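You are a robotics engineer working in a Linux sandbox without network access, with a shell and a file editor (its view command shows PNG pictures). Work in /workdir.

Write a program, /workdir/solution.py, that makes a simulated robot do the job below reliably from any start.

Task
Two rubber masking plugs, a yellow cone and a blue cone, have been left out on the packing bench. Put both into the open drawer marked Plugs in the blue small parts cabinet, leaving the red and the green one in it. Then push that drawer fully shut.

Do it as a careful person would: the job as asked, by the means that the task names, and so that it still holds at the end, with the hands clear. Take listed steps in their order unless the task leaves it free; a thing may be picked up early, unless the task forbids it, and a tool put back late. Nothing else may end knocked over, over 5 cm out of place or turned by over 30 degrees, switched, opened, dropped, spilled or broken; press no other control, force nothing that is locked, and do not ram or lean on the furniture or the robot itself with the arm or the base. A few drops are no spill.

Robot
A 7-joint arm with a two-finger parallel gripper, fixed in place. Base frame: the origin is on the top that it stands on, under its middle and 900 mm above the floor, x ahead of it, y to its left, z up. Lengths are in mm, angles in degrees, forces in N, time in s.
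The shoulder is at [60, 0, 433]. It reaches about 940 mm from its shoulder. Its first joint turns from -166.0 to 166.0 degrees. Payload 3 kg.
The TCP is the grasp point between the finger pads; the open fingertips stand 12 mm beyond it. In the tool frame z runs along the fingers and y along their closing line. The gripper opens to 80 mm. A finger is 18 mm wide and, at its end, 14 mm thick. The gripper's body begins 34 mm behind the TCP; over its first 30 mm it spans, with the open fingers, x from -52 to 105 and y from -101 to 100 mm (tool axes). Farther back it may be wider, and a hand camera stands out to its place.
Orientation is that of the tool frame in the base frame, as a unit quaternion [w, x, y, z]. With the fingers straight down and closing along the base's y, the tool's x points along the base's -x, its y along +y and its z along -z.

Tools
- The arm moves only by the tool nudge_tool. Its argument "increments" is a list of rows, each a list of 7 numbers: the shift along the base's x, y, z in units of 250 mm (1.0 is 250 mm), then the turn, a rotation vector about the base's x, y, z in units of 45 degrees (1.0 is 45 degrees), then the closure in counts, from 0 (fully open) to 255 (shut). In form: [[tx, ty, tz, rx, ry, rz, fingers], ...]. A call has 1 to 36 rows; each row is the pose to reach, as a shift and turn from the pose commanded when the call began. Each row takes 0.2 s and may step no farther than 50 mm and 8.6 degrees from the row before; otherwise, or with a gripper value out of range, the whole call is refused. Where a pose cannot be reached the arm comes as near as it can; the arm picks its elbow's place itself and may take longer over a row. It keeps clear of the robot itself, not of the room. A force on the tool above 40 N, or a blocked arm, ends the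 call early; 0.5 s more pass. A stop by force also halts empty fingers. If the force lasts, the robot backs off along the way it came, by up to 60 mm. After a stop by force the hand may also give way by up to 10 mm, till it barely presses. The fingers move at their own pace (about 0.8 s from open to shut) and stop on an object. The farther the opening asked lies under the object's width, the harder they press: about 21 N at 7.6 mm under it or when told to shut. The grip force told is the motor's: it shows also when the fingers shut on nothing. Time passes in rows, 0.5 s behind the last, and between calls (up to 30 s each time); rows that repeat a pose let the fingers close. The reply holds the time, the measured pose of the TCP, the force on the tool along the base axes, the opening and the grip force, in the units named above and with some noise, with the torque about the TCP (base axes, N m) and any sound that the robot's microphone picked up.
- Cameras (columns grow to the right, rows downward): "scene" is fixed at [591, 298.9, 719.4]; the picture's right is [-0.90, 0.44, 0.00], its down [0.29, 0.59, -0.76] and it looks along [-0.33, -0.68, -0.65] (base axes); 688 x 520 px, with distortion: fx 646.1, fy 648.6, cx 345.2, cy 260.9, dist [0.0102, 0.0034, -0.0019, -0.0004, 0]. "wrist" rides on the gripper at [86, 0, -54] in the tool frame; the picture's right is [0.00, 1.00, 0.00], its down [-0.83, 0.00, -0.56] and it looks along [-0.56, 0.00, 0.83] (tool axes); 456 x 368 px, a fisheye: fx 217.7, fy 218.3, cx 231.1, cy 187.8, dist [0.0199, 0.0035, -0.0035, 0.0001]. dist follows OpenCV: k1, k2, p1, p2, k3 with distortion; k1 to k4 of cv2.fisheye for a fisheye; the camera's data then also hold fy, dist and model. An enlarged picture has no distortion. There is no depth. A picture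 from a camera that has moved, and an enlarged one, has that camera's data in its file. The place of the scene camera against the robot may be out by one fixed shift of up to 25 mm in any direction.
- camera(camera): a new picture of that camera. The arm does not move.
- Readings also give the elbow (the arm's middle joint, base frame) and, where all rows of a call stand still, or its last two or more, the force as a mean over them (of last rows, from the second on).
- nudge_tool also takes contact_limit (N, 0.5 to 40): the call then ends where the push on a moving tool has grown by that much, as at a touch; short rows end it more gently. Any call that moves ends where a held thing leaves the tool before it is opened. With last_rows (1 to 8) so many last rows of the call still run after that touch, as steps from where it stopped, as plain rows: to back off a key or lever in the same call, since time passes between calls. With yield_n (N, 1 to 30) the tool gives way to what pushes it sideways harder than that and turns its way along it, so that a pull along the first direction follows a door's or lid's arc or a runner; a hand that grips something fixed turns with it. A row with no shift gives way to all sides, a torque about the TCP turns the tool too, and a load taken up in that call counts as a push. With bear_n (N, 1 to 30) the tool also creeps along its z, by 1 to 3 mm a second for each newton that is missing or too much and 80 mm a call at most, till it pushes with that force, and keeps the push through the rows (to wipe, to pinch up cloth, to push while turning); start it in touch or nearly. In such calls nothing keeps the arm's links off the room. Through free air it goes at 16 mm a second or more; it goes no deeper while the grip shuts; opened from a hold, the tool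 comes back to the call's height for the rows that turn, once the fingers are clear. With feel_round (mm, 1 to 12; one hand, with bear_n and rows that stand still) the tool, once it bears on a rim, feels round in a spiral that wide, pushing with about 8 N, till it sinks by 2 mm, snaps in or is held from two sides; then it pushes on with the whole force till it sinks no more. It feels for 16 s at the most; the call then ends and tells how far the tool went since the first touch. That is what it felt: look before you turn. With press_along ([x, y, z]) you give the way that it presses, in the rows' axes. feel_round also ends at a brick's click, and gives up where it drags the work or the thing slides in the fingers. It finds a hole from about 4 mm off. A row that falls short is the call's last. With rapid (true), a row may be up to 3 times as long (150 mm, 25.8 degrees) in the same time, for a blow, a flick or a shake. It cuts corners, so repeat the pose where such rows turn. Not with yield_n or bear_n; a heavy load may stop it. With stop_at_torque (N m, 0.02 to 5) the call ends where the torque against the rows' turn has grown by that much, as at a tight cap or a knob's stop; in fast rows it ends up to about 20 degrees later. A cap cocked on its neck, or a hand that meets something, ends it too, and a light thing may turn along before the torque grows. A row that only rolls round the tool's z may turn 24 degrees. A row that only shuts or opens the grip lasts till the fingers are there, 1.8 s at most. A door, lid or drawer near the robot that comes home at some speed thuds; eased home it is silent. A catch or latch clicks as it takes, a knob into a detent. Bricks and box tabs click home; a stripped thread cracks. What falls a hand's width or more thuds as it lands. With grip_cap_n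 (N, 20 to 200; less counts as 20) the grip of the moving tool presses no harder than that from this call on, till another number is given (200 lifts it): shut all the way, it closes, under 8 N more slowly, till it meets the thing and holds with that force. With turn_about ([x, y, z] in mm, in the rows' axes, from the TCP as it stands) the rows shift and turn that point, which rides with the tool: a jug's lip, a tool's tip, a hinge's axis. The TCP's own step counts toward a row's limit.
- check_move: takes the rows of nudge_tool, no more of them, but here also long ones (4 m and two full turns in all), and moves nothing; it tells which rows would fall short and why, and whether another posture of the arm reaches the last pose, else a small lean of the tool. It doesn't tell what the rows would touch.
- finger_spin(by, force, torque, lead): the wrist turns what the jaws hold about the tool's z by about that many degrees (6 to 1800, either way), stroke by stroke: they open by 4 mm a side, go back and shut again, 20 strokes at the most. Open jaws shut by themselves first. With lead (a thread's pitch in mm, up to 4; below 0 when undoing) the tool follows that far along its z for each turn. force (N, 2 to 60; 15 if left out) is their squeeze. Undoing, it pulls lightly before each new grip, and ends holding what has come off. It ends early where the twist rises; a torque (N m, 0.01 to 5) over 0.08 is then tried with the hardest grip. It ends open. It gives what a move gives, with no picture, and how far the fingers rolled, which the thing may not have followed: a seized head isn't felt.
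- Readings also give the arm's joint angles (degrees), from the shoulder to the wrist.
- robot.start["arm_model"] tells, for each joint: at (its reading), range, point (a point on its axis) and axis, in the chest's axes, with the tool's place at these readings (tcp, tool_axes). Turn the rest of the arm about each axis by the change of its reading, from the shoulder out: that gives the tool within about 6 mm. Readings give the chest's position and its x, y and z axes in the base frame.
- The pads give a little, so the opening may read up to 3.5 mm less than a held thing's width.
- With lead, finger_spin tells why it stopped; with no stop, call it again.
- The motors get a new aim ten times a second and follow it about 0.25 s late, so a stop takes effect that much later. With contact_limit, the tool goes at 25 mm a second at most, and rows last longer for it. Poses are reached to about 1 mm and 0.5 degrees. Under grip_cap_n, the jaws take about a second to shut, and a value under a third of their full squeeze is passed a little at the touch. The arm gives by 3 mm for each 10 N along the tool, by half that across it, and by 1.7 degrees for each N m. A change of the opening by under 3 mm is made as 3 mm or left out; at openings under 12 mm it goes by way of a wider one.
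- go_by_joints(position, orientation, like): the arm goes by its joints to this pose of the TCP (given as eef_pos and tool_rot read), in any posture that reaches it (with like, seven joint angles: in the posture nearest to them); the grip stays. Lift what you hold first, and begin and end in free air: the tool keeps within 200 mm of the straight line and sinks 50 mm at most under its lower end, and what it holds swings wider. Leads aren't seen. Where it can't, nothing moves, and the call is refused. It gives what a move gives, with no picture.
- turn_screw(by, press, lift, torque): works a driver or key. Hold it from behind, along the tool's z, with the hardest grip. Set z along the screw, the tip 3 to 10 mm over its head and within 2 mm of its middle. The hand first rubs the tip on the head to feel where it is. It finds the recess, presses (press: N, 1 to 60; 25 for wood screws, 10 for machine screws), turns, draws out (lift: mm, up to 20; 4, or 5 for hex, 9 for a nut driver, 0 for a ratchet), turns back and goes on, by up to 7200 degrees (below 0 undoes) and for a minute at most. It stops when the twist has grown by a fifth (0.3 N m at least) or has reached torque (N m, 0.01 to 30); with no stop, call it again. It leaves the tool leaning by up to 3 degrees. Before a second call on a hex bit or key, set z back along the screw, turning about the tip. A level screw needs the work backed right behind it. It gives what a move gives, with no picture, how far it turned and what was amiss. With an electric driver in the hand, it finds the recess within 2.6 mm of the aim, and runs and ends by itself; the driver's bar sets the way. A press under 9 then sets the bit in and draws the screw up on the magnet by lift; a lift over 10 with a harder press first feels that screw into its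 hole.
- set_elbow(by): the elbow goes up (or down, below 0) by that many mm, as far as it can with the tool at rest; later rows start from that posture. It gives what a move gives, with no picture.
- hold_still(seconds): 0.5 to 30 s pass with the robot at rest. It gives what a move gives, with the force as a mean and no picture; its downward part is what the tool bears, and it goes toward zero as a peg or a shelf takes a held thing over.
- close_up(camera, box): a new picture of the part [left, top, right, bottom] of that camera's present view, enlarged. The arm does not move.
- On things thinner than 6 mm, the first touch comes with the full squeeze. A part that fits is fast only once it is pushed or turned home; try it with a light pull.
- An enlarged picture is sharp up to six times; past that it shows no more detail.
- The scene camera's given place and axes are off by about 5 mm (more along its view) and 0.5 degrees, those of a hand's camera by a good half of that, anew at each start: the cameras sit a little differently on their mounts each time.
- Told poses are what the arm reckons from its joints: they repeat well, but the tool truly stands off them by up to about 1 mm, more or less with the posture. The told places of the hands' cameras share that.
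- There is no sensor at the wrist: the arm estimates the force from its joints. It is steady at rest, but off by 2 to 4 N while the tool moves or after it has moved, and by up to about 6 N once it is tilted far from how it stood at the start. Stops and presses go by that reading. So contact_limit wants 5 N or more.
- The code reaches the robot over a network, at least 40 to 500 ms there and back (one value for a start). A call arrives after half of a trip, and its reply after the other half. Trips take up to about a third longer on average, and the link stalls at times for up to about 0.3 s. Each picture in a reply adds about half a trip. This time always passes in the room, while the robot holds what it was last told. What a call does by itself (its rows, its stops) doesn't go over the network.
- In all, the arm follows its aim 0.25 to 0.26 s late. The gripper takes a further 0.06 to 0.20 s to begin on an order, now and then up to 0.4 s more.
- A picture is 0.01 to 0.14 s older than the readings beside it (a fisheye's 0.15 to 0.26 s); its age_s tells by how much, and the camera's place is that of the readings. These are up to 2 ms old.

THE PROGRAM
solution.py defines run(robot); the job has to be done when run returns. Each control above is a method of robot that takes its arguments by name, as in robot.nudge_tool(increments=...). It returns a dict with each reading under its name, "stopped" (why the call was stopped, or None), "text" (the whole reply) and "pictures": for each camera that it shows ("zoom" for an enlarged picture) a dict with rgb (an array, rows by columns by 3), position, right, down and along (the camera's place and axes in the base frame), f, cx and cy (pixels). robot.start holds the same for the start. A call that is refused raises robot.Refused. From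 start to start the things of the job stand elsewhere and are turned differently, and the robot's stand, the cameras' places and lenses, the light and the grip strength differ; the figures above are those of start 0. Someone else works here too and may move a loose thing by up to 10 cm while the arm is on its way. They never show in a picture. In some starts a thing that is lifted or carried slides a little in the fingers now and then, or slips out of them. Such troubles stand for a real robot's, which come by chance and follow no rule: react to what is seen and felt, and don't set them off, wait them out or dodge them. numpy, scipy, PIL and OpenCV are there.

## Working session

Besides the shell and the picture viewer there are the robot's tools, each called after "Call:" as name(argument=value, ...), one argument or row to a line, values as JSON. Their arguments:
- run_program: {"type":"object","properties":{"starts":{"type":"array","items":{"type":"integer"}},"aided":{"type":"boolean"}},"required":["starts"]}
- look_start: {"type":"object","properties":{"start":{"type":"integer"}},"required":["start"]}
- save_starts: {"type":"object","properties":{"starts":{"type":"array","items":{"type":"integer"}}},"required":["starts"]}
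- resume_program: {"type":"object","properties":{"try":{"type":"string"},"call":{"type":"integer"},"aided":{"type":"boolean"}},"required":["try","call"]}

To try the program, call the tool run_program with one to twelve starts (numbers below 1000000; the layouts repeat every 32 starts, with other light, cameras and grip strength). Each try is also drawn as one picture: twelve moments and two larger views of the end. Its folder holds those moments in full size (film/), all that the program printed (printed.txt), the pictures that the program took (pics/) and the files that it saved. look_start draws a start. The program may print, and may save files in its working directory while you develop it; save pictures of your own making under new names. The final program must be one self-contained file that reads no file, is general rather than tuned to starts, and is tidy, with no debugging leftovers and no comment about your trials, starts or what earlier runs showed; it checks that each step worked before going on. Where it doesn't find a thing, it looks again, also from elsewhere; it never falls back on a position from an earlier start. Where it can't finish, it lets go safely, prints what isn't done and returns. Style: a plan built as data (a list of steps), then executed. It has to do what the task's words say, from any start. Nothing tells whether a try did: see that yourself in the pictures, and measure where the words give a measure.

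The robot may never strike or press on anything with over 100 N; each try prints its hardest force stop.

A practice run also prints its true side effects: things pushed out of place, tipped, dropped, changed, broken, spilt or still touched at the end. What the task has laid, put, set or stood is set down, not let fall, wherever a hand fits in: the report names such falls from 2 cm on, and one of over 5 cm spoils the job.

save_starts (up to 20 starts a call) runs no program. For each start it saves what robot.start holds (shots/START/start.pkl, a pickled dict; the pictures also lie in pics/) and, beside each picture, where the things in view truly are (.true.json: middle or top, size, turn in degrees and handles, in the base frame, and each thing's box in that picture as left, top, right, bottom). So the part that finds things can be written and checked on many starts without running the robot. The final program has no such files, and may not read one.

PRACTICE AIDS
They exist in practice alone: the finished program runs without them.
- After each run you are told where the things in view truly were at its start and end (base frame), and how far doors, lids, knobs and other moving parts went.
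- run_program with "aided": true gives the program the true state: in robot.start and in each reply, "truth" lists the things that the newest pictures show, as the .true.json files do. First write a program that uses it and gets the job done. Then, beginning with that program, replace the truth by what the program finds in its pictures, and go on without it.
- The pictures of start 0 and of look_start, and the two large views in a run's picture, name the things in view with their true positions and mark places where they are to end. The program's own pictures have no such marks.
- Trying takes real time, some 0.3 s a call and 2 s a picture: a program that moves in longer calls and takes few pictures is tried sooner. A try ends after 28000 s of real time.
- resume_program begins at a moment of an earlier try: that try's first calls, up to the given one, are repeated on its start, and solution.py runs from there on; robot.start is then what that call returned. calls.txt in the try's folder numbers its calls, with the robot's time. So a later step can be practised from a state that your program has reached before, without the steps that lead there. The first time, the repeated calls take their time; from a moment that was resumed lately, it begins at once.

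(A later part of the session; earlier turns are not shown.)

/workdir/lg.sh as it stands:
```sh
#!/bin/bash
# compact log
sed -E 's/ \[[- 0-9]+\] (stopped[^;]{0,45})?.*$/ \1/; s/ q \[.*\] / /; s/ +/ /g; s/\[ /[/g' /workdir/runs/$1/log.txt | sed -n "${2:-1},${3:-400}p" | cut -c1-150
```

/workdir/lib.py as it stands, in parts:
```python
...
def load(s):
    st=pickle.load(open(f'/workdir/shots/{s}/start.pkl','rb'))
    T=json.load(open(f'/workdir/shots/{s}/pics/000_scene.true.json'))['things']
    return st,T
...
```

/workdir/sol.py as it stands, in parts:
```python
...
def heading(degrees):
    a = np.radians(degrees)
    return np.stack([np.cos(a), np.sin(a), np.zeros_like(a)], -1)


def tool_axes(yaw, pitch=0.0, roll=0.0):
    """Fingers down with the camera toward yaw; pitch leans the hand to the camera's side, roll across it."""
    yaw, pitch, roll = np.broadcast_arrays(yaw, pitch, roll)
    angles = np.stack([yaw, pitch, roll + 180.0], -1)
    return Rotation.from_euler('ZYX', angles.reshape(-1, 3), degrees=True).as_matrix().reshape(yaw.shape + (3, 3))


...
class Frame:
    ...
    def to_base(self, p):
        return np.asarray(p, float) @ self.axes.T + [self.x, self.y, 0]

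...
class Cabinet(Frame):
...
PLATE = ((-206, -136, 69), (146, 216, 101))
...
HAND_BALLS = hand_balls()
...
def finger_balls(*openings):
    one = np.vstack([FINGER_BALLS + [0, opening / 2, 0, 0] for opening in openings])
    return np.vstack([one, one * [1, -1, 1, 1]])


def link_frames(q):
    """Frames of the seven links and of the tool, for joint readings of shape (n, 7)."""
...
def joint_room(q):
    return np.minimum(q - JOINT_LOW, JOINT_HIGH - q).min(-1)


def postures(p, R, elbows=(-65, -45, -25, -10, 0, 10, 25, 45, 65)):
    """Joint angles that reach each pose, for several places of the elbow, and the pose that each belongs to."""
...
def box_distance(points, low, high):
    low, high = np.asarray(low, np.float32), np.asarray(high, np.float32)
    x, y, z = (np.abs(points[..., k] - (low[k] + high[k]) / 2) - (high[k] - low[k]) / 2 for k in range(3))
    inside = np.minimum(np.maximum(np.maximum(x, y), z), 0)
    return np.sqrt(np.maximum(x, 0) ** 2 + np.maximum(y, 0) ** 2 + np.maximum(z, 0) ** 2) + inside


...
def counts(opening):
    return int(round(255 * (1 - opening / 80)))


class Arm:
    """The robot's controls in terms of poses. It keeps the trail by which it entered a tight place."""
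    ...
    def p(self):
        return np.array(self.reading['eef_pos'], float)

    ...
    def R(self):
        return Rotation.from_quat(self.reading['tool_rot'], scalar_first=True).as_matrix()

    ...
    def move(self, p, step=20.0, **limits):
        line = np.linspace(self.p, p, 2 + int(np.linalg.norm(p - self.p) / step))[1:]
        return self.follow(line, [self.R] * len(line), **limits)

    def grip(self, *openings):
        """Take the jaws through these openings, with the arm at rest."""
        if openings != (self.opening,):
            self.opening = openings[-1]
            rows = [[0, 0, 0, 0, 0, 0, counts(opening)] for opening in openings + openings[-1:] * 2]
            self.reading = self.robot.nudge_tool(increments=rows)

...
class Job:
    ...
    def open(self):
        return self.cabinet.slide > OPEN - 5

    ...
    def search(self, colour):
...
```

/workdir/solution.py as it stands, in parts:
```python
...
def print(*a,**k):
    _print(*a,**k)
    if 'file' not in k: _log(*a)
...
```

```bash
cd /workdir; for s in 19 3; do echo == $s; ./lg.sh 014_start$s | awk '/done: make room/{f=1} f' | sed -E 's/ see y(\[[^]]*\])[^ ]* .*/ see \1/' | grep -v -E "fit_cab|measure_sl|find_cl" | head -32 | uniq; done; echo; ./lg.sh 014_start29 | grep -v -E "^ see|fit_cab|find_cl" | sed -n 4,50p
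```

```text
== 19
done: make room beside it
plan_grasp gap 2.5 m -16 [-271.1 211.8 24.7] ypr [157. -52. -18.] s 130 n 2/12 5s
plan_grasp gap 3.7 m -14 [-269.2 210.5 26.3] ypr [158. -53. -18.] s 66 n 1/12 5s
 49 nudge [-212.2 190.5 105.5] w 36.0 F [0.7, 0.4, -0.7] 
 see [-271. 214.2 13. ]
 51 nudge [-249.7 194.8 53.7] w 36.0 F [1.7, 0.2, -0.1] 
 see [-270.5 214. 13. ]
 53 nudge [-250.9 207.4 42.7] w 36.0 F [1.8, 0.8, -1.2] 
 54 nudge [-251. 207.3 42.7] w 0.0 F [1.8, 0.8, -1.3] 
 55 nudge [-212.3 190.5 106.1] w 0.0 F [0.5, 1.2, -1.1] 
 setback: the yellow plug is not between the fingers
 57 nudge [-19.9 199.7 190. ] w 80.1 F [0.2, 0.0, -1.5] 
 see [-270.8 213.4 13. ]
 see [-271.1 213.2 13. ]
 see [-271.2 213.4 13. ]
 see [-271.5 213.6 13. ]
plan_grasp gap 5.1 m -15 [-266.8 209.2 28.2] ypr [161. -53. -19.] s 130 n 1/10 4s
 68 nudge [-210.9 196. 101.8] w 36.6 F [0.9, 1.2, -0.6] 
 see [-271.1 213.7 13. ]
 70 nudge [-229.4 199.9 54.2] w 36.6 F [-0.4, 0.4, -0.7] 
 see [-271.1 214.4 13. ]
 72 nudge [-244.3 207.6 43.4] w 36.6 F [1.3, 0.9, -1.1] 
 73 nudge [-245.1 207.3 43.2] w 0.0 F [1.3, 0.5, -1.2] 
 74 nudge [-210.8 196.5 102.2] w 0.0 F [1.0, -0.2, -1.9] 
 setback: the yellow plug is not between the fingers
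 76 nudge [-19.6 199.9 189.8] w 80.1 F [0.8, 0.0, -1.4] 
 see [-271.8 213. 13. ]
 see [-271.7 212.7 13. ]
 see [-271.7 212.9 13. ]
 see [-271.9 213.2 13. ]
plan_grasp gap 4.4 m -14 [-268.5 209.8 26.7] ypr [157. -53. -17.] s 130 n 1/10 4s
plan_grasp gap 3.8 m -14 [-268.9 210.3 23.8] ypr [159. -52. -18.] s 66 n 1/11 4s
== 3
done: make room beside it
plan_grasp gap -1.8 m -28 [-306.2 117.6 29.1] ypr [92. -18. 17.] s 131 n 2/24 14s
plan_grasp gap -1.2 m -26 [-306.1 117.5 29.7] ypr [91. -18. 17.] s 66 n 2/18 5s
 50 nudge [-256.9 91.3 115.6] w 35.7 F [0.0, -0.3, 0.6] 
 see r[2.9 69.8 34. ]x4 y[-308.1 119.3 13. ]x3 b[-34.3 99.6 34. ]x1
 52 nudge [-271.1 106. 62.6] w 35.7 F [-2.2, -0.7, 0.0] 
 53 nudge [-277.1 107.2 57.1] w 35.7 F [-1.0, -0.4, 1.4] 
 see r[2.9 69.8 34. ]x4 y[-308.1 119.3 13. ]x3 b[-34.3 99.6 34. ]x1
 55 nudge [-287.8 106.1 51.8] w 35.7 F [-0.1, 0.0, 1.0] 
 56 nudge [-289.2 106.5 51.5] w 35.7 F [-0.9, -0.5, 0.5] 
 57 nudge [-289.2 106.4 51.4] w 0.0 F [-0.6, -0.7, -0.5] 
 58 nudge [-256.9 92.2 115.3] w 0.0 F [-1.0, -1.3, -0.8] 
 setback: the yellow plug is not between the fingers
 63 nudge [-19.6 199.8 189.7] w 79.8 F [-0.3, -0.3, -0.2] 
 see r[2.3 68.8 34. ]x1 g[-1. -16.1 34. ]x1
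 see r[3.1 68.3 34. ]x2 g[0.2 -14.7 34. ]x2 b[-32. 97.3 34. ]x1
 see r[2.6 68.6 34. ]x3 b[-34.4 98.6 34. ]x2 y[-307.4 119.8 13. ]x1
 see r[2.7 68.5 34. ]x4 b[-34.2 98.4 34. ]x3 y[-307.4 119.8 13. ]x1 g[-1. -14.2 34. ]x1
plan_grasp gap -1.0 m -27 [-305.3 118.2 30.3] ypr [90. -18. 17.] s 130 n 2/18 10s
plan_grasp gap -2.3 m -28 [-305.5 117.5 29.1] ypr [91. -18. 16.] s 66 n 2/19 10s
 77 nudge [-270.5 97.2 130.3] w 36.0 F [-2.2, -1.3, -1.7] 
 see r[2.7 68.5 34. ]x4 b[-34.2 98.4 34. ]x3 y[-307.4 119.8 13. ]x1 g[-1. -14.2 34. ]x1
 79 nudge [-284.3 97.9 127.8] w 36.0 F [-1.0, 0.0, 1.6] 
 see r[2.7 68.5 34. ]x4 b[-34.2 98.4 34. ]x3 y[-307.4 119.8 13. ]x1 g[-1. -14.2 34. ]x1
81 nudge_tool REFUSED row 1 steps farther than a row can; nothing moved
 setback: row 1 steps farther than a row can; nothing moved
 82 nudge [-269.9 96.8 130.1] w 36.0 F [-0.1, -2.9, 2.0] 
 87 nudge [-20.2 199.9 190.2] w 80.1 F [-1.5, -0.7, -1.0] 
 see r[2.3 64.9 30.5][1. 0.1 -0.1]x1 g[-1.7 -16.5 34. ]x1
 see r[3.3 69. 34. ]x2 g[-0.1 -13.7 34. ]x2 b[-28.7 98.9 30.5][0.9 0.4 -0.1]x1
 see r[3.1 69. 34. ]x3 b[-33.9 98.7 34. ]x2 y[-307.5 118.5 13. ]x1
 see r[3. 68.9 34. ]x4 b[-33.8 98.5 34. ]x3 y[-307.5 118.5 13. ]x1 g[-1. -13.8 34. ]x1

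measure_slide 130.0
done: find the cabinet and the plugs
plan_grasp gap 1.8 m -9 [-53.4 142.1 20.3] ypr [-89. -13. -2.] s 130 n 1/12 4s
plan_grasp gap 11.2 m 11 [-53.5 140.3 21. ] ypr [127. -0. -0.] s 66 n 1/7 0s
plan_slide gap 6.7 m 9 [-0. 185.2 49.5] ypr [-75. -52. 0.] s 130 n 1/6 1s
 17 nudge [0.3 194. 112.5] w 0.0 F [1.1, -0.9, 1.5] 
 18 nudge [-0.1 184.5 49.8] w 0.0 F [0.0, -1.0, 1.2] 
 19 nudge [-0.4 113.9 49.7] w 0.0 F [2.9, 2.3, 0.9] 
 20 nudge [-0.2 183.2 49.7] w 0.0 F [0.2, -0.4, 2.6] 
 21 nudge [0.5 193.8 112.7] w 0.0 F [0.2, -1.2, 0.4] 
 25 nudge [-19.9 199.6 189.8] w 80.0 F [-2.3, 0.3, 0.2] 
measure_slide 66.5
measure_slide 67.0
plan_grasp gap 1.6 m -9 [-54.2 142.5 21.1] ypr [-89. -13. -4.] s 130 n 1/12 5s
plan_grasp gap 11.2 m 11 [-54.4 141.7 21. ] ypr [127. 0. -0.] s 67 n 1/7 1s
 38 nudge [-58.1 145.2 103.1] w 36.6 F [-1.6, -3.0, -0.9] 
 40 nudge [-58.4 146. 61. ] w 36.6 F [-0.2, -1.3, 1.5] 
 42 nudge [-54.3 141.4 21. ] w 36.6 F [-0.7, -1.1, 2.0] 
 43 nudge [-54. 141.4 21. ] w 16.8 F [-0.8, -0.8, 1.9] 
 44 nudge [-58.1 145.6 103.3] w 16.8 F [-1.5, 0.3, 0.0] 
plan_relay gap 34.4 m 13 [-20. 210.3 21.1] ypr [90. 0. -0.] s 67 n 1/7 1s
 46 nudge [-19.9 209.7 21.2] w 16.8 F [-2.6, -1.3, 0.7] 
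 47 nudge [-19.8 209.7 21.3] w 22.8 F [-2.6, -1.3, 0.6] 
 48 nudge [-20.5 211.3 105.4] w 22.8 F [-2.0, 0.0, -0.5] 
plan_grasp gap 11.2 m 13 [-20. 210. 21.1] ypr [90. -0. -0.] s 130 n 1/7 1s
plan_slide gap 3.9 m 3 [-0. 81.8 42. ] ypr [90. 25. -0.] s 67 n 2/8 1s
 51 nudge [-2. 107. 112.2] w 0.0 F [-0.6, -1.3, 1.4] 
 52 nudge [-0.4 81.8 41.7] w 0.0 F [0.3, -0.5, 2.1] 
 53 nudge [-0.9 147.7 42. ] w 0.0 F [-3.0, -5.4, 4.5] 
 54 nudge [-0.8 145.2 41.4] w 0.0 F [-0.9, -2.6, 1.0] 
 55 nudge [-2.1 169.9 112.2] w 0.0 F [0.0, -0.9, 1.3] 
 59 nudge [-19.7 200.2 190. ] w 79.6 F [0.5, -1.8, 0.4] 
measure_slide 130.0
measure_slide 3.5
plan_grasp gap 10.6 m 11 [-19.9 210.3 20.9] ypr [60. 15. 0.] s 130 n 1/7 0s
plan_slide NONE 0s
 setback: there is no way to the drawer's handle
measure_slide 0.0
plan_grasp gap 10.6 m 11 [-19.9 209.6 20.9] ypr [60. 15. 0.] s 130 n 1/7 0s
plan_slide NONE 0s
 setback: there is no way to the drawer's handle
measure_slide 130.0
plan_grasp gap 10.6 m 11 [-20.5 209.3 20.9] ypr [60. 15. 0.] s 130 n 1/7 0s
 92 nudge [-24.4 217.8 101.6] w 36.2 F [-1.9, 0.2, 1.8] 
 94 nudge [-20.9 215.1 60.3] w 36.2 F [-2.4, 0.3, 2.7] 
 setback: the blue plug is not where it was
 96 nudge [-23.8 217.9 101.9] w 36.2 F [-0.2, -0.1, -0.2] 
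```

```bash
cd /workdir; sed -n '53,54p' runs/014_start19/calls.txt | cut -c1-600; ls runs/014_start19; ./lg.sh 014_start29 | awk '/ 92 nudge/{f=1} f' | grep -v -E "fit_cab|find_cl" | head -14 | cut -c1-110; ./lg.sh 014_start27 | grep -E "measure|plan_|setb"; grep -l -i "check_move" dev/* *.py runs/*/printed.txt runs/*/calls.txt; cut -c1-400 runs/004_start19/printed.txt | head -30
```

```text
53 114.4 s nudge_tool
54 116.8 s nudge_tool
calls.txt
film
film.png
log.txt
pics
printed.txt
shots.pkl
solution.py
 92 nudge [-24.4 217.8 101.6] w 36.2 F [-1.9, 0.2, 1.8] 
 see y[-188.4 241.2 13. ]x4 b[-21.9 207.5 13. ]x4 r[2.7 69.8 34. ]x3
 94 nudge [-20.9 215.1 60.3] w 36.2 F [-2.4, 0.3, 2.7] 
 see y[-189.2 239.8 13. ]x4 b[30.8 182. 13. ]x1 r[2.7 69.8 34. ]x3
 setback: the blue plug is not where it was
 96 nudge [-23.8 217.9 101.9] w 36.2 F [-0.2, -0.1, -0.2] 
 99 nudge [-20.1 200. 189.7] w 80.0 F [-1.6, -1.3, -0.2] 
measure_slide 130.5
 see y[-188.9 239.4 13. ]x1 b[31.2 183.9 13. ]x1 r[2.4 69.8 34. ]x1 g[-1.3 -16.3 34. ]x1
 see y[-188.5 240.6 13. ]x2 b[31.4 184.3 13. ]x2 r[3.2 69.3 34. ]x2 g[-0.5 -14.1 34. ]x2
 see y[-188.4 241.2 13. ]x3 b[31.8 185.3 13. ]x3 r[3. 69.7 34. ]x3
 see y[-188.7 241.4 13. ]x4 b[31.8 185.3 13. ]x3 r[3. 69.7 34. ]x3
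plan_grasp gap 10.6 m 8 [32.2 186. 20.9] ypr [60. 15. 0.] s 131 n 1/8 0s
 110 nudge [32. 213.3 107.1] w 36.2 F [-2.0, -1.0, 1.6] 
measure_slide 2.5
plan_grasp gap 10.6 m 7 [-181.8 90.8 20.9] ypr [53. 15. 0.] s 130 n 2/8 1s
plan_slide NONE 0s
 setback: there is no way to the drawer's handle
measure_slide 130.0
plan_grasp gap 10.2 m 7 [-182.8 91.4 20.5] ypr [53. 30. 0.] s 129 n 2/8 3s
plan_relay gap 13.6 m 11 [-100. 212.5 20.5] ypr [90. 30. 0.] s 129 n 1/7 1s
plan_grasp gap 10.6 m 12 [-99.9 210.9 20.9] ypr [82. 15. -0.] s 129 n 1/7 1s
plan_stowing gap 6.5 m 7 [-11. 98. 44.5] ypr [90. -0. 0.] s 129 n 2/11 0s
plan_sweep gap 3.5 m 11 [20.2 100.3 41.5] ypr [90. 0. -0.] s 129 n 2/10 0s
plan_grasp gap 6.1 m -2 [-314.7 92.4 26.6] ypr [-65. -7. -28.] s 129 n 2/10 5s
plan_stowing gap 5.8 m 10 [11.4 100. 48.4] ypr [90. 0. 0.] s 129 n 2/10 0s
plan_slide gap 7.3 m 12 [-0. 182.7 49.5] ypr [-90. -52. 0.] s 129 n 1/6 0s
measure_slide 7.5
runs/008_start18/calls.txtcut: runs/004_start19/printed.txt: No such file or directory
```

```bash
cd /workdir; cat > dev/x1.py <<'E'

def run(robot):
    np.set_printoptions(precision=1,suppress=True,linewidth=200)
    arm=Arm(robot);cab=Cabinet(485.2,97.8,45.,130.)
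    P=cab.to_base([-269.2,210.5,26.3]);R=tool_axes(45+158.,-53,-18)
    t=np.linspace(0,1,8)[1:]
    rot=Rotation.from_matrix(R@arm.R.T).as_rotvec(degrees=True)
    rows=[[*((P-arm.p)*k/250),*(rot*k/45),counts(36)] for k in t]
    r=robot.check_move(increments=rows)
    print({k:v for k,v in r.items() if k not in('pictures',)})
    r=robot.nudge_tool(increments=rows,contact_limit=8)
    print(r['text'])
E
cat sol.py dev/x1.py > solution.py; grep fit_cab runs/014_start19/log.txt | head -1
```

```text
fit_cabinet (array([487.2,  98.5,  45.3, 129.7]), array([ 1.1,  1.8, -2.7, -0.2,  0.2, -0.2]), np.float64(0.67))
```

Call:
resume_program(
  try="014_start19",
  call=52,
)

```text
start 19: the program ran to its end; ended at 114 s after 2 calls; force stops 0; side effects: none; picture: runs/015_start19/film.png
truly, at the start (base frame, mm): masking cone middle [144.0, 57.0, 13.0], turned -93.0 degrees; parts plugs top [465.0, 119.0, 21.0], turned -135.0 degrees; masking cone middle [298.0, 189.0, 13.0], turned -46.0 degrees; plugs parts drawer middle [441.0, 142.0, 40.0], slid to 130.0 (shut 0.0, open 152.0); packing paper wad middle [281.0, 331.0, 21.0]; shipping carton middle [509.0, 495.0, 50.0], turned -135.0 degrees; sample box middle [178.0, 206.0, 22.0], turned -145.0 degrees; masking cone middle [438.0, 149.0, 34.0], turned -135.0 degrees; size four parts drawer middle [649.0, 166.0, 298.0], slid to 0.0 (shut 0.0, open 152.0); size five parts drawer middle [533.0, 51.0, 298.0], slid to 0.0 (shut 0.0, open 152.0)
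truly, at the end (base frame, mm): masking cone middle [144.0, 57.0, 13.0], turned -93.0 degrees; parts plugs top [465.0, 119.0, 21.0], turned -135.0 degrees; masking cone middle [392.0, 144.0, 34.0], turned -90.0 degrees; plugs parts drawer middle [441.0, 142.0, 40.0], slid to 130.0 (shut 0.0, open 152.0); sample box middle [178.0, 206.0, 22.0], turned -145.0 degrees; keys parts drawer middle [303.0, -180.0, 40.0], slid to 0.0 (shut 0.0, open 152.0); shims parts drawer middle [418.0, -65.0, 40.0], slid to -0.0 (shut 0.0, open 152.0); tips parts drawer middle [303.0, -180.0, 126.0], slid to 0.0 (shut 0.0, open 152.0); masking cone middle [438.0, 149.0, 34.0], turned -135.0 degrees; ties parts drawer middle [418.0, -65.0, 126.0], slid to 0.0 (shut 0.0, open 152.0); packing paper wad middle [281.0, 331.0, 21.0]; springs parts drawer middle [303.0, -180.0, 212.0], slid to 0.0 (shut 0.0, open 152.0); pins parts drawer middle [418.0, -65.0, 212.0], slid to 0.0 (shut 0.0, open 152.0); masking cone middle [493.0, 89.0, 34.0], turned -138.0 degrees; spacers parts drawer middle [188.0, -295.0, 40.0], slid to 0.0 (shut 0.0, open 152.0); size eight parts drawer middle [303.0, -180.0, 298.0], slid to 0.0 (shut 0.0, open 152.0)
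truly, parts that move: plugs parts drawer slides from 0 (shut) to 152 (open) mm: 130 at the start, 130 to 130 on the way, 130 at the end; size four parts drawer slides from 0 (shut) to 152 (open) mm: 0 at the start, 0 to 0 on the way, 0 at the end; size five parts drawer slides from 0 (shut) to 152 (open) mm: 0 at the start, 0 to 0 on the way, 0 at the end; size six parts drawer slides from 0 (shut) to 152 (open) mm: 0 at the start, 0 to 0 on the way, 0 at the end; rivets parts drawer slides from 0 (shut) to 152 (open) mm: 0 at the start, 0 to 0 on the way, 0 at the end; pins parts drawer slides from 0 (shut) to 152 (open) mm: 0 at the start, 0 to 0 on the way, 0 at the end; circlips parts drawer slides from 0 (shut) to 152 (open) mm: 0 at the start, 0 to 0 on the way, 0 at the end; clips parts drawer slides from 0 (shut) to 152 (open) mm: 0 at the start, 0 to 0 on the way, 0 at the end
{'stopped': None, 'text': "would fall short: row 2, 3, 4, 5, 6, 7 (row 2: the arm would meet the robot's body; short by 6.0 mm and 2.0 degrees; no clear posture reaches the last pose from here; it does with the tool turned by [-2.0, 15.0, 3.0] degrees about the base axes)", 'would fall short': "row 2, 3, 4, 5, 6, 7 (row 2: the arm would meet the robot's body; short by 6.0 mm and 2.0 degrees; no clear posture reaches the last pose from here; it does with the tool turned by [-2.0, 15.0, 3.0] degrees about the base axes)"}
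t: 113.9
eef_pos: [169.7, 58.3, 50.0]
tool_rot: [-0.445, -0.128, 0.886, -0.027]
force: [1.6, -0.2, -0.4]
wrist_torque: [-0.09, 0.21, 0.16]
grip_width: 36.0
grasp_force: 0.0
joint angles: [33.9, 37.4, -7.1, 157.6, 24.7, 40.6, -17.4]
elbow: [279.0, 134.8, 635.1]
out of reach, approached as far as the arm can: row 2 (row 2: the arm would meet the robot's body; short by 6.0 mm and 2.0 degrees)
joints allow a turn about the tool's z of: [50.0, -20.0]
chest position: [0.1, 0.0, 433.0]
chest axes: [[1.0, 0.0, 0.0], [0.0, 1.0, 0.0], [0.0, 0.0, 1.0]]
```

```bash
cd /workdir; cat > dev/x2.py <<'E'

def run(robot):
    import re,pickle
    arm=Arm(robot);rng=np.random.default_rng(1);out=[]
    arm.move(arm.p+[60,0,30]);arm.move(arm.p+[30,0,130])
    for opening in (36.,0.,80.):
      arm.grip(opening)
      B=np.vstack([HAND_BALLS,finger_balls(opening)])
      def gap(p,R): return (box_distance(p[:,None]+B[:,:3]@R.T,*PLATE)-B[:,3]).min(1)
      n=0
      while n<(330 if opening==36 else 50):
        yaw=rng.uniform(0,360);lean=rng.uniform(0,55);side=rng.normal()*35
        R=Rotation.from_rotvec(lean*heading(side+90),degrees=True).as_matrix()@tool_axes(yaw)
        z=rng.uniform(15,90);y=rng.uniform(0,120)
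        xs=np.arange(330,100,-1.);p=np.c_[xs,0*xs+y,0*xs+z];g=gap(p,R)
        k=int(np.argmax(g<34));e=int(np.argmax(g<0))
        if k==0 or e==0: continue
        idx=np.unique(np.linspace(k,e,33).round().astype(int))
        q,_=postures(p[[e]],R[None],(0,))
        if not len(q) or joint_room(q)[0]<3 or abs(q[0,6]-arm.q[6])>150: continue
        rot=Rotation.from_matrix(R@arm.R.T).as_rotvec(degrees=True)
        pts=np.vstack([[330,y,220],p[k]+[30,0,20],p[idx]])
        rows=[[*((P-arm.p)/250),*(rot/45),counts(opening)] for P in pts]
        try: t=robot.check_move(increments=rows)['text']
        except robot.Refused as ex: t='refused '+str(ex)
        out.append((opening,pts,R,t));n+=1
    pickle.dump(out,open('chk.pkl','wb'));print(len(out))
E
cat sol.py dev/x2.py > solution.py
```

```text
(no output)
```

Call:
resume_program(
  try="014_start19",
  call=52,
)

```text
start 19: the program ran to its end; ended at 190 s after 435 calls; force stops 1, the hardest at 42 N; side effects: none; picture: runs/016_start19/film.png
truly, at the start (base frame, mm): masking cone middle [144.0, 57.0, 13.0], turned -93.0 degrees; parts plugs top [465.0, 119.0, 21.0], turned -135.0 degrees; masking cone middle [298.0, 189.0, 13.0], turned -46.0 degrees; plugs parts drawer middle [441.0, 142.0, 40.0], slid to 130.0 (shut 0.0, open 152.0); packing paper wad middle [281.0, 331.0, 21.0]; shipping carton middle [509.0, 495.0, 50.0], turned -135.0 degrees; sample box middle [178.0, 206.0, 22.0], turned -145.0 degrees; masking cone middle [438.0, 149.0, 34.0], turned -135.0 degrees; size four parts drawer middle [649.0, 166.0, 298.0], slid to 0.0 (shut 0.0, open 152.0); size five parts drawer middle [533.0, 51.0, 298.0], slid to 0.0 (shut 0.0, open 152.0)
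truly, at the end (base frame, mm): masking cone middle [144.0, 57.0, 13.0], turned -93.0 degrees; parts plugs top [465.0, 119.0, 21.0], turned -135.0 degrees; masking cone middle [392.0, 144.0, 34.0], turned -90.0 degrees; plugs parts drawer middle [441.0, 142.0, 40.0], slid to 130.0 (shut 0.0, open 152.0); sample box middle [178.0, 206.0, 22.0], turned -145.0 degrees; ties parts drawer middle [418.0, -65.0, 126.0], slid to -0.0 (shut 0.0, open 152.0); tips parts drawer middle [303.0, -180.0, 126.0], slid to 0.0 (shut 0.0, open 152.0); shims parts drawer middle [418.0, -65.0, 40.0], slid to -0.0 (shut 0.0, open 152.0); pins parts drawer middle [418.0, -65.0, 212.0], slid to 0.0 (shut 0.0, open 152.0); masking cone middle [438.0, 149.0, 34.0], turned -135.0 degrees; keys parts drawer middle [303.0, -180.0, 40.0], slid to 0.0 (shut 0.0, open 152.0); springs parts drawer middle [303.0, -180.0, 212.0], slid to 0.0 (shut 0.0, open 152.0); size six parts drawer middle [418.0, -65.0, 298.0], slid to 0.0 (shut 0.0, open 152.0); masking cone middle [493.0, 89.0, 34.0], turned -138.0 degrees; packing paper wad middle [281.0, 331.0, 21.0]; size eight parts drawer middle [303.0, -180.0, 298.0], slid to 0.0 (shut 0.0, open 152.0)
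truly, parts that move: plugs parts drawer slides from 0 (shut) to 152 (open) mm: 130 at the start, 130 to 130 on the way, 130 at the end; size four parts drawer slides from 0 (shut) to 152 (open) mm: 0 at the start, 0 to 0 on the way, 0 at the end; size five parts drawer slides from 0 (shut) to 152 (open) mm: 0 at the start, 0 to 0 on the way, 0 at the end; keys parts drawer slides from 0 (shut) to 152 (open) mm: 0 at the start, 0 to 0 on the way, 0 at the end; shims parts drawer slides from 0 (shut) to 152 (open) mm: -0 at the start, -0 to -0 on the way, -0 at the end; tips parts drawer slides from 0 (shut) to 152 (open) mm: 0 at the start, 0 to 0 on the way, 0 at the end; ties parts drawer slides from 0 (shut) to 152 (open) mm: 0 at the start, 0 to 0 on the way, -0 at the end; springs parts drawer slides from 0 (shut) to 152 (open) mm: 0 at the start, 0 to 0 on the way, 0 at the end
430
```

```bash
cd /workdir; cat > t_chk.py <<'E'
import pickle,re,numpy as np,sol as S,collections
np.set_printoptions(precision=1,suppress=True,linewidth=200)
D=pickle.load(open('runs/016_start19/chk.pkl','rb'));rows=[];C=collections.Counter()
for o,pts,R,t in D:
    m=re.search(r'\(row (\d+): ([^;]*);',t)
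    if not m: C[t[:40]]+=1;continue
    k=int(m.group(1))-1;C[m.group(2)[:40],k>2]+=1
    if k<=2 or 'body' not in m.group(2): continue
    B=np.vstack([S.HAND_BALLS,S.finger_balls(o)]);p=(pts[k]+pts[k-1])/2
    g=S.box_distance(p+B[:,:3]@R.T,*S.PLATE)-B[:,3];rows.append((o,p,R,g.min(),B[g.argmin()]))
print(C);pickle.dump(rows,open('chk2.pkl','wb'))
G=collections.defaultdict(list)
for o,p,R,g,b in rows: G[(abs(round(b[0]/5)*5)*int(np.sign(b[0])),round(abs(b[1])/30)*30,round(b[2]/10)*10)].append(g)
for k in sorted(G): print(k,len(G[k]),np.percentile(G[k],[0,50,100]))
E
python t_chk.py
```

```text
Counter({("the arm would meet the robot's body", True): 278, 'every row is in reach': 140, ("the arm would meet the robot's body", False): 8, ('joint 2, 7 at its end (1 is at the shoul', False): 2, ('joint 4, 6 at its end (1 is at the shoul', True): 1, ('joint 4, 7 at its end (1 is at the shoul', True): 1})
(-50, 0, -50) 19 [ 0.7  2.4 10. ]
(-15, 60, -40) 13 [-0.1  1.2 15.1]
(-15, 90, -90) 1 [15.1 15.1 15.1]
(-15, 90, -60) 2 [1.2 1.7 2.3]
(-15, 90, -50) 1 [2.1 2.1 2.1]
(-15, 90, -40) 22 [-0.2  3.2 19.9]
(-5, 0, -10) 1 [10.5 10.5 10.5]
(-5, 0, 10) 7 [ 0.6  5.3 26.4]
(-5, 30, -20) 2 [0.  0.9 1.8]
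(-5, 30, -10) 1 [-0.4 -0.4 -0.4]
(-5, 30, 0) 5 [ 0.8  2.8 13.7]
(-5, 30, 10) 23 [ 0.5  1.5 22.8]
(-5, 60, 0) 1 [2.1 2.1 2.1]
(-5, 60, 10) 10 [ 0.2  1.3 15.3]
(0, 60, -50) 3 [-0.2  1.3  3.1]
(0, 90, -50) 3 [0.2 1.2 1.9]
(5, 0, 10) 6 [ 0.2  4.7 12.6]
(5, 30, -20) 1 [-0. -0. -0.]
(5, 30, -10) 4 [-0.5  6.8 16.6]
(5, 30, 0) 7 [-0.2  2.  22.5]
(5, 30, 10) 42 [ 0.1  1.6 29.8]
(5, 60, -10) 1 [1.1 1.1 1.1]
(5, 60, 0) 1 [11.3 11.3 11.3]
(5, 60, 10) 6 [ 0.3  2.5 14.5]
(15, 60, -40) 8 [ 0.2  1.3 16.9]
(15, 90, -60) 1 [2.2 2.2 2.2]
(15, 90, -40) 37 [-0.3  5.1 25.8]
(80, 0, -70) 1 [3.4 3.4 3.4]
(95, 0, -70) 4 [1.  1.4 3. ]
(95, 0, -50) 45 [-0.5 10.3 28.2]
```

```bash
cd /workdir; cat > t_chk2.py <<'E'
import pickle,re,numpy as np,sol as S
np.set_printoptions(precision=0,suppress=True,linewidth=220)
D=pickle.load(open('runs/016_start19/chk.pkl','rb'));OK=[];BD=[]
for o,pts,R,t in D:
    m=re.search(r'\(row (\d+): ([^;]*);',t)
    if not m: OK.append((o,pts[-1],R));continue
    k=int(m.group(1))-1
    if k<=2 or 'body' not in m.group(2): continue
    OK.append((o,pts[k-1],R));BD.append((o,(pts[k]+pts[k-1])/2,R))
def balls(o,p,R):
    B=np.vstack([S.HAND_BALLS,S.finger_balls(o)]);return np.c_[p+B[:,:3]@R.T,B[:,3]]
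if __name__=='__main__':
  A=np.vstack([balls(*a) for a in OK]);ys=np.arange(-80,220,20);print('   ',ys)
  for z in range(150,-10,-10):
    print('%3d'%z,np.array([np.min(np.r_[999,(A[:,0]-A[:,3])[(abs(A[:,1]-y)<10)&(abs(A[:,2]-z)<5)]]) for y in ys]).astype(int))
  rows=pickle.load(open('chk2.pkl','rb'))
  for o,p,R,g,b in sorted(rows,key=lambda r:-r[3])[:90:4]: print(o,p,'ball',p+R@b[:3],b[:3],'g %.0f'%g,'lean %.0f'%np.degrees(np.arccos(-R[2,2])))
E
python t_chk2.py
```

```text
    [-80 -60 -40 -20   0  20  40  60  80 100 120 140 160 180 200]
150 [208 152 152 147 153 151 148 130 114  98  85  81  72  93 110]
140 [183 149 147 151 152 148 142 129 105  95  93  89  87  85 142]
130 [142 152 144 145 147 144 134 126 112  93  93  96  79 119 113]
120 [142 139 139 137 141 143 134 122 104 111  91 122  87 108 146]
110 [148 139 137 137 140 137 134 129 130 105 121 122 131 138 138]
100 [146 145 144 143 144 144 143 143 144 144 144 145 145 145 145]
 90 [145 145 149 145 145 145 145 145 145 145 145 145 145 148 153]
 80 [149 145 145 146 145 145 145 145 146 145 145 145 146 148 150]
 70 [154 145 145 145 145 145 145 144 145 144 143 143 145 148 144]
 60 [154 160 152 143 140 149 143 135 136 136 139 137 143 140 139]
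 50 [175 158 158 147 127 136 132 134 131 132 130 138 138 133 144]
 40 [165 168 157 148 127 152 126 130 134 131 129 128 136 135 133]
 30 [190 164 155 157 135 135 130 130 124 124 131 130 123 128 130]
 20 [181 180 159 153 153 145 138 144 116 114 141 146 135 120 155]
 10 [189 183 177 163 160 165 156 152 124 128 137 143 144 149 153]
  0 [202 200 207 162 170 171 166 158 150 156 134 170 142 160 192]
36.0 [194.  69.  50.] ball [176.  95.  58.] [ 6. 30. 10.] g 30 lean 42
80.0 [217.  37.  35.] ball [159.  29. 129.] [ 96. -11. -54.] g 28 lean 31
36.0 [212.  58.  40.] ball [159.  12. 125.] [ 96.  11. -54.] g 24 lean 28
36.0 [198.  57.  48.] ball [169.  52.  59.] [ -6. -30.  10.] g 23 lean 40
36.0 [192.  24.  28.] ball [172. 112.  82.] [ 14.  96. -39.] g 21 lean 41
36.0 [205.  69.  48.] ball [159.  31. 122.] [-14. -85. -39.] g 20 lean 34
36.0 [182. 106.  47.] ball [169. 197.  99.] [ 14.  96. -39.] g 18 lean 33
36.0 [194.  83.  65.] ball [166.  79.  78.] [-6. 30. 10.] g 17 lean 43
0.0 [204.  18.  35.] ball [159.  18. 118.] [-14. -85. -39.] g 17 lean 38
36.0 [220.  59.  41.] ball [143.  63. 120.] [ 96.  11. -54.] g 16 lean 34
36.0 [192.   6.  64.] ball [164.   3.  79.] [-6. 30. 10.] g 15 lean 50
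36.0 [184.  40.  29.] ball [166. 121.  93.] [ 14.  96. -39.] g 15 lean 43
36.0 [179.  98.  26.] ball [120.  82. 118.] [ 96. -11. -54.] g 14 lean 28
36.0 [164.  79.  47.] ball [162. 110.  60.] [  5.  32. -10.] g 14 lean 51
36.0 [212.  58.  43.] ball [157.  30. 115.] [ 14.  85. -39.] g 13 lean 28
36.0 [192.  89.  23.] ball [142.  60. 116.] [ 96. -11. -54.] g 12 lean 30
36.0 [178.   8.  64.] ball [160.  34.  68.] [ 6. 30. 10.] g 12 lean 52
0.0 [162.  88.  49.] ball [161.  92.  66.] [ -5.  14. -10.] g 11 lean 51
36.0 [192.  76.  59.] ball [160. 125.  99.] [-48.  12. -51.] g 10 lean 43
0.0 [171. 110.  85.] ball [157. 118.  88.] [ 6. 12. 10.] g 9 lean 50
36.0 [207.  89.  50.] ball [152.  44. 113.] [ 14.  85. -39.] g 8 lean 27
36.0 [180.  47.  23.] ball [154. -18. 108.] [ 96. -11. -54.] g 8 lean 48
36.0 [191. 114.  54.] ball [147.  54. 113.] [-14. -85. -39.] g 7 lean 31
```

```bash
cd /workdir; cat > t_chk3.py <<'E'
from t_chk2 import *
np.set_printoptions(precision=1,suppress=True,linewidth=220)
def pg(a): b=balls(*a);return (S.box_distance(b[:,:3],*S.PLATE)-b[:,3]).min()
bd=[a for a in BD if pg(a)>4];print(len(bd),len(OK))
def feats(L):
    p=np.array([a[1] for a in L]);R=np.array([a[2] for a in L]);q,i=S.postures(p,R,(0,));F=S.link_frames(q)
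    return p[i],R[i],q,F
for name,L in (('bd',bd),('ok',OK)):
    p,R,q,F=feats(L);print(name,len(q))
    for n,f in dict(q2=q[:,1],q4=q[:,3],q5=abs(q[:,4]),q6=q[:,5],tcp_r=np.hypot(p[:,0]-60,p[:,1]),tcp_r0=np.hypot(p[:,0],p[:,1]),x=p[:,0],y=p[:,1],z=p[:,2],lean=np.degrees(np.arccos(-R[:,2,2]))).items(): print('  ',n,np.percentile(f,[0,5,25,50,75,95,100]))
    for back in (34,70,107,150,207):
        w=p-back*R[:,:,2];print('   r at',back,np.percentile(np.hypot(w[:,0]-60,w[:,1]),[0,5,25,50,75,95,100]),np.percentile(np.hypot(w[:,0],w[:,1]),[0,5,25,50,75,95,100]))
E
python t_chk3.py
```

```text
119 418
bd 119
   q2 [26.8 27.7 31.8 34.5 38.1 42.1 43.9]
   q4 [155.4 156.6 159.2 160.8 162.1 163.2 164.1]
   q5 [  0.1   7.6  29.1  46.3  68.3 102.8 133.8]
   q6 [13.  15.8 22.8 31.  37.8 43.6 49.1]
   tcp_r [113.7 119.5 133.2 150.3 162.  178.  193.2]
   tcp_r0 [173.7 177.7 188.1 204.8 216.3 233.1 253.1]
   x [158.  168.2 179.8 191.  204.5 226.  253. ]
   y [  4.1   7.2  33.4  58.2  81.5 110.  119.1]
   z [16.7 20.9 31.3 45.2 57.  81.9 86.8]
   lean [10.7 20.6 34.1 43.2 49.8 53.2 54.9]
   r at 34 [135.4 142.1 154.5 165.9 176.1 184.2 196.1] [194.  201.1 211.4 222.3 231.4 240.7 254.1]
   r at 70 [155.3 164.7 176.5 186.2 191.8 196.7 199.4] [213.7 223.9 233.6 243.6 248.4 253.8 258. ]
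   r at 107 [164.7 184.8 199.8 206.2 211.1 215.9 219.1] [223.9 240.6 257.4 263.5 268.3 274.2 278. ]
   r at 150 [175.5 199.9 222.5 230.5 237.4 246.1 249.1] [235.3 258.5 279.8 288.4 295.1 304.8 307.2]
   r at 207 [188.9 216.4 251.4 264.5 278.2 287.4 292.1] [247.4 273.7 308.5 323.  335.7 347.  350.1]
ok 418
   q2 [25.  28.4 32.4 35.9 38.7 42.1 44.5]
   q4 [148.8 154.5 157.4 159.8 161.8 163.6 164.9]
   q5 [  0.1   6.1  24.6  50.   78.2 118.3 133.9]
   q6 [-2.6 13.7 21.5 31.  37.9 43.9 49.1]
   tcp_r [ 86.  117.8 136.  154.1 168.3 194.  216.4]
   tcp_r0 [144.7 175.7 191.7 206.4 223.5 248.2 270.1]
   x [135.  162.  176.  189.  209.8 233.  266. ]
   y [  0.5   7.9  42.5  74.8  99.1 116.3 120. ]
   z [15.5 18.5 26.5 39.7 54.3 80.3 89.5]
   lean [ 9.3 14.5 31.3 42.8 49.6 53.9 55. ]
   r at 34 [113.5 138.3 156.7 171.6 181.8 199.9 222.9] [172.2 197.6 212.2 224.2 236.8 255.  273.6]
   r at 70 [142.7 158.5 177.8 188.4 197.7 214.4 240.4] [201.4 215.2 234.  244.9 252.1 265.6 289.9]
   r at 107 [157.3 174.6 197.3 207.2 215.1 234.7 258.7] [216.5 230.5 254.9 264.  271.1 286.6 307. ]
   r at 150 [168.8 189.3 218.1 230.1 242.8 263.9 285.5] [228.8 245.4 276.  287.7 298.6 314.4 336.3]
   r at 207 [180.1 204.8 243.7 264.8 281.6 306.8 332. ] [239.9 262.3 301.4 321.4 337.5 356.  380.5]
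```

```bash
cd /workdir; cat > t_chk4.py <<'E'
from t_chk2 import *
from scipy.optimize import least_squares
np.set_printoptions(precision=1,suppress=True,linewidth=220)
def pg(a): b=balls(*a);return (S.box_distance(b[:,:3],*S.PLATE)-b[:,3]).min()
bd=[a for a in BD if pg(a)>4];ok=[a for a in OK if pg(a)<4]
def feats(L):
    p=np.array([a[1] for a in L]);R=np.array([a[2] for a in L]);q,i=S.postures(p,R,(0,));return S.link_frames(q)
Fb,Fo=feats(bd),feats(ok);rng=np.random.default_rng(0)
for k in (7,5,4):
  for kind in ('pt','plate'):
    res=[]
    def d(F,x):
        P=F[:,k,:3,3]+F[:,k,:3,:3]@x[:3]
        return (np.linalg.norm(P-x[3:6],axis=1) if kind=='pt' else S.box_distance(P,*S.PLATE))-x[6]
    for t in range(25):
        x=np.r_[rng.normal(size=3)*50+[0,0,-80*(k==7)],rng.normal(size=3)*[40,20,120]+[60,0,200],150]
        f=least_squares(lambda x:np.r_[d(Fb,x),np.minimum(d(Fo,x),0),x*1e-3],x,loss='soft_l1');res.append((f.cost,f.x,np.percentile(d(Fb,f.x),[5,25,50,75,95])))
    res.sort(key=lambda r:r[0]);print(k,kind,'%.0f'%res[0][0],*res[0][1:])
E
python t_chk4.py
```

```text
7 pt 1389 [  8.4   1.5 -72.3 145.4  21.1 157.9 110.6] [-15.4   0.3   4.6   9.4  16.6]
7 plate 2218 [ 13.4   2.1 -75.5  -0.   -0.    0.   75.6] [-8.   2.1 12.4 22.3 30.8]
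5 pt 1223 [ 35.3 -68.3   7.6 110.6  17.5 257.7 159.2] [-7.7 -0.6  4.7 11.9 19.8]
5 plate 2211 [  92.4 -193.    21.7    0.     0.     0.    41.3] [-10.2   1.6  12.1  18.6  31.4]
4 pt 3 [  -0.    -0.1 -496.5   60.9   -0.1  433.6  464.8] [-0.1  0.   0.1  0.2  0.3]
4 plate 2259 [  -97.1 -1005.4 -4237.     -0.      0.      0.   4498.5] [-11.8   2.    9.1  18.9  34.5]
```

```bash
cd /workdir; cat > t_chk5.py <<'E'
from t_chk2 import *
def pg(a): b=balls(*a);return (S.box_distance(b[:,:3],*S.PLATE)-b[:,3]).min()
n=0
for o,pts,R,t in D:
    m=re.search(r'\(row (\d+): ([^;]*);',t)
    if not m: continue
    k=int(m.group(1))-1
    if k>2 and pg((o,pts[k],R))>8 and n<14:
        n+=1;print(len(pts),'g %.0f'%pg((o,pts[k],R)),pts[k],S.Rotation.from_matrix(R@np.diag([1,-1,-1])).as_euler('ZYX',degrees=True),re.sub(r"the arm would meet the robot's body|would fall short: row|about the base axes",'',t)[:230])
E
python t_chk5.py
```

```text
35 g 14 [178.  98.  26.] [-176.  -28.   -1.]  25, 26, 27, 28, 29, 30, 31, 32, 33, 34, 35 (row 25: ; short by 3.0 mm and 0.0 degrees; no clear posture reaches the last pose from here; it does with the tool turned by [-10.0, 10.0, 5.0] degrees )
35 g 17 [194.  83.  65.] [-77.  20. -39.]  19, 20, 21, 22, 23, 24, 25, 26, 27, 28, 29, 30, 31, 32, 33, 34, 35 (row 19: ; short by 4.0 mm and 0.0 degrees; no clear posture reaches the last pose from here; it does with the tool turned by [-3.0, 14.0, 5.0] degrees )
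35 g 17 [186.  21.  38.] [97. -6. 50.]  18, 19, 20, 21, 22, 23, 24, 25, 26, 27, 28, 29, 30, 31, 32, 33, 34, 35 (row 18: ; short by 3.0 mm and 0.0 degrees; no clear posture reaches the last pose from here; it does with the tool turned by [-2.0, 15.0, 1.0] degrees )
35 g 11 [209.  58.  46.] [-157.  -22.  -45.]  13, 14, 15, 16, 17, 18, 19, 20, 21, 22, 23, 24, 25, 26, 27, 28, 29, 30, 31, 32, 33, 34, 35 (row 13: ; short by 4.0 mm and 0.0 degrees; no clear posture reaches the last pose from here)
35 g 16 [165.  64.  47.] [167. -48.   5.]  21, 22, 23, 24, 25, 26, 27, 28, 29, 30, 31, 32, 33, 34, 35 (row 21: ; short by 5.0 mm and 0.0 degrees; no clear posture reaches the last pose from here; it does with the tool turned by [-5.0, 12.0, 7.0] degrees )
35 g 13 [179.  11.  32.] [-145.  -38.  -23.]  22, 23, 24, 25, 26, 27, 28, 29, 30, 31, 32, 33, 34, 35 (row 22: ; short by 4.0 mm and 0.0 degrees; no clear posture reaches the last pose from here; it does with the tool turned by [-5.0, 13.0, 5.0] degrees )
35 g 14 [193.  70.  48.] [79.  0. 33.]  23, 24, 25, 26, 27, 28, 29, 30, 31, 32, 33, 34, 35 (row 23: ; short by 4.0 mm and 0.0 degrees; no clear posture reaches the last pose from here)
35 g 18 [182. 106.  47.] [-162.  -32.   -8.]  18, 19, 20, 21, 22, 23, 24, 25, 26, 27, 28, 29, 30, 31, 32, 33, 34, 35 (row 18: ; short by 4.0 mm and 0.0 degrees; no clear posture reaches the last pose from here; it does with the tool turned by [-4.0, 14.0, 2.0] degrees )
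35 g 15 [190.  52.  70.] [-72.  34. -41.]  21, 22, 23, 24, 25, 26, 27, 28, 29, 30, 31, 32, 33, 34, 35 (row 21: ; short by 4.0 mm and 0.0 degrees; no clear posture reaches the last pose from here; it does with the tool turned by [-4.0, 12.0, 8.0] degrees )
35 g 13 [181.  41.  40.] [70.  7. 45.]  23, 24, 25, 26, 27, 28, 29, 30, 31, 32, 33, 34, 35 (row 23: ; short by 3.0 mm and 0.0 degrees; no clear posture reaches the last pose from here)
35 g 13 [248.  25.  45.] [167. -10. -11.]  11, 12, 13, 14, 15, 16, 17, 18, 19, 20, 21, 22, 23, 24, 25, 26, 27, 28, 29, 30, 31, 32, 33, 34, 35 (row 11: ; short by 3.0 mm and 0.0 degrees; no clear posture reaches the last pose from here)
35 g 29 [193.  69.  50.] [-151.  -34.  -27.]  6, 7, 8, 9, 10, 11, 12, 13, 14, 15, 16, 17, 18, 19, 20, 21, 22, 23, 24, 25, 26, 27, 28, 29, 30, 31, 32, 33, 34, 35 (row 6: ; short by 4.0 mm and 0.0 degrees; no clear posture reaches the last pose from here)
35 g 13 [205.  80.  46.] [-91.  11. -30.]  21, 22, 23, 24, 25, 26, 27, 28, 29, 30, 31, 32, 33, 34, 35 (row 21: ; short by 3.0 mm and 0.0 degrees; no clear posture reaches the last pose from here; it does with the tool turned by [-18.0, 19.0, 15.0] degrees )
35 g 24 [175.  12.  26.] [-179.  -49.   24.]  14, 15, 16, 17, 18, 19, 20, 21, 22, 23, 24, 25, 26, 27, 28, 29, 30, 31, 32, 33, 34, 35 (row 14: ; short by 3.0 mm and 0.0 degrees; no clear posture reaches the last pose from here)
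```

```bash
cd /workdir; cat > t_chk6.py <<'E'
import pickle,re,numpy as np,sol as S
from scipy.optimize import least_squares
np.set_printoptions(precision=1,suppress=True,linewidth=220)
D=pickle.load(open('runs/016_start19/chk.pkl','rb'));OK=[];BD=[]
for o,pts,R,t in D:
    m=re.search(r'\(row (\d+): ([^;]*); short by ([\d.]+)',t)
    if not m: OK.append((o,pts[-1]+[3,0,0],R));continue
    k=int(m.group(1))-1
    if k<=2 or 'body' not in m.group(2): continue
    BD.append((o,pts[k]+[float(m.group(3)),0,0],R))
def balls(o,p,R):
    B=np.vstack([S.HAND_BALLS,S.finger_balls(o)]);return np.c_[p+B[:,:3]@R.T,B[:,3]]
Bb,Bo=(np.array([balls(*a) for a in L]) for L in (BD,OK))
def pl(B): return S.box_distance(B[...,:3],*S.PLATE)-B[...,3]
def cap(B,x): return np.sqrt((B[...,0]-x[0])**2+(B[...,1]-x[1])**2+(B[...,2]-np.clip(B[...,2],x[2],x[3]))**2)-x[4]-B[...,3]
def cyl(B,x):
    a=np.hypot(B[...,0]-x[0],B[...,1]-x[1])-x[4];b=np.maximum(x[2]-B[...,2],B[...,2]-x[3]);return np.hypot(np.maximum(a,0),np.maximum(b,0))+np.minimum(np.maximum(a,b),0)-B[...,3]
def box(B,x): return S.box_distance(B[...,:3],(-100,-x[1]-70,x[2]),(x[0]+x[4],x[1]+70,x[3]))-B[...,3]
if __name__=='__main__':
  for f in (cap,cyl,box):
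    best=None
    for z in (120,160,200):
        def d(B,x): return np.minimum(f(B,x).min(1),pl(B).min(1)-x[5])
        r=least_squares(lambda x:np.r_[d(Bb,x),np.minimum(d(Bo,x),0)],[60,0.1,z,z+60,90,4],loss='soft_l1',diff_step=1e-3)
        if not best or r.cost<best.cost: best=r
    print(f.__name__,'%.0f'%best.cost,best.x,np.percentile(d(Bb,best.x),[0,5,25,50,75,95,100]),np.percentile(d(Bo,best.x),[0,5,25,50]))
E
python t_chk6.py
```

```text
cap 209 [ 63.8   5.  169.  191.5  96.5   2.7] [-4.  -2.4 -0.6  0.5  1.2  2.4 15.7] [-1.9 -1.2 -0.6 -0.4]
cyl 266 [ 68.9   6.7 138.3 216.9  89.4   2.8] [-4.7 -2.2 -0.7  0.5  1.6  3.6 15.6] [-2.  -1.3 -0.7 -0.5]
box 479 [  718.2   -27.    139.6 10443.4  -562.2     2.9] [-7.8 -3.1 -0.7  0.7  1.8  6.9 18.8] [-2.1 -1.4 -0.8 -0.6]
```

```bash
cd /workdir; cat > t_chk7.py <<'E'
from t_chk6 import *
def d(B,x): return np.minimum(cap(B,[x[0],0,x[1],x[2],x[3]]).min(1),pl(B).min(1)-x[4])
for z1 in (0,30,200):
    r=least_squares(lambda x:np.r_[d(Bb,[x[0],x[1],x[1]+z1,*x[2:]]),np.minimum(d(Bo,[x[0],x[1],x[1]+z1,*x[2:]]),0)],[60,170,96,3],loss='soft_l1',diff_step=1e-3)
    x=[r.x[0],r.x[1],r.x[1]+z1,*r.x[2:]];e=d(Bb,x);print('%.0f'%r.cost,np.array(x),np.percentile(e,[0,5,25,50,75,95,100]))
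x=[60,170,370,100,2.7]
HB=np.vstack([S.HAND_BALLS,S.finger_balls(36)])
import collections;G=collections.defaultdict(list)
for B in Bb:
    c=cap(B,[60,0,170,370,100]);p=pl(B)
    w,g=('cap',c) if c.min()<p.min()-2.7 else ('pl',p);b=HB[g.argmin()]
    G[w,round(b[0]/10)*10,round(abs(b[1])/30)*30,round(b[2]/15)*15].append(g.min())
for k in sorted(G): 
    if len(G[k])>2 or max(G[k])>6: print(k,len(G[k]),np.percentile(G[k],[0,50,100]))
E
python t_chk7.py
```

```text
224 [ 52.6 172.9 172.9 108.6   2.7] [-5.4 -2.5 -0.6  0.5  1.3  2.5 15.7]
223 [ 52.4 172.3 202.3 108.6   2.7] [-5.3 -2.4 -0.6  0.5  1.3  2.5 15.7]
223 [ 52.4 172.3 372.3 108.6   2.7] [-5.3 -2.4 -0.6  0.5  1.3  2.5 15.7]
('cap', -10, 90, -45) 37 [-4.3 -0.1  4.4]
('cap', 10, 90, -45) 33 [-3.3  1.   3.9]
('cap', 100, 0, -60) 14 [-0.9  2.   4.2]
('cap', 110, 0, -75) 42 [-1.8  1.8  4.2]
('pl', -50, 0, -45) 17 [3.2 5.3 8.5]
('pl', -10, 30, 15) 22 [2.3 3.8 4.5]
('pl', -10, 60, -45) 9 [1.3 2.  3.4]
('pl', -10, 90, -90) 1 [18.4 18.4 18.4]
('pl', -10, 90, -45) 12 [0.4 2.5 4.8]
('pl', 0, 30, -15) 4 [2.  2.1 3.2]
('pl', 0, 90, -60) 3 [2.1 4.  5.3]
('pl', 10, 30, 0) 4 [2.4 2.9 3.5]
('pl', 10, 30, 15) 30 [3.  3.9 4.9]
('pl', 10, 60, -45) 6 [1.4 1.8 2.5]
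('pl', 10, 90, -45) 16 [0.6 2.4 5.3]
('pl', 100, 0, -60) 13 [2.1 3.5 4.4]
```

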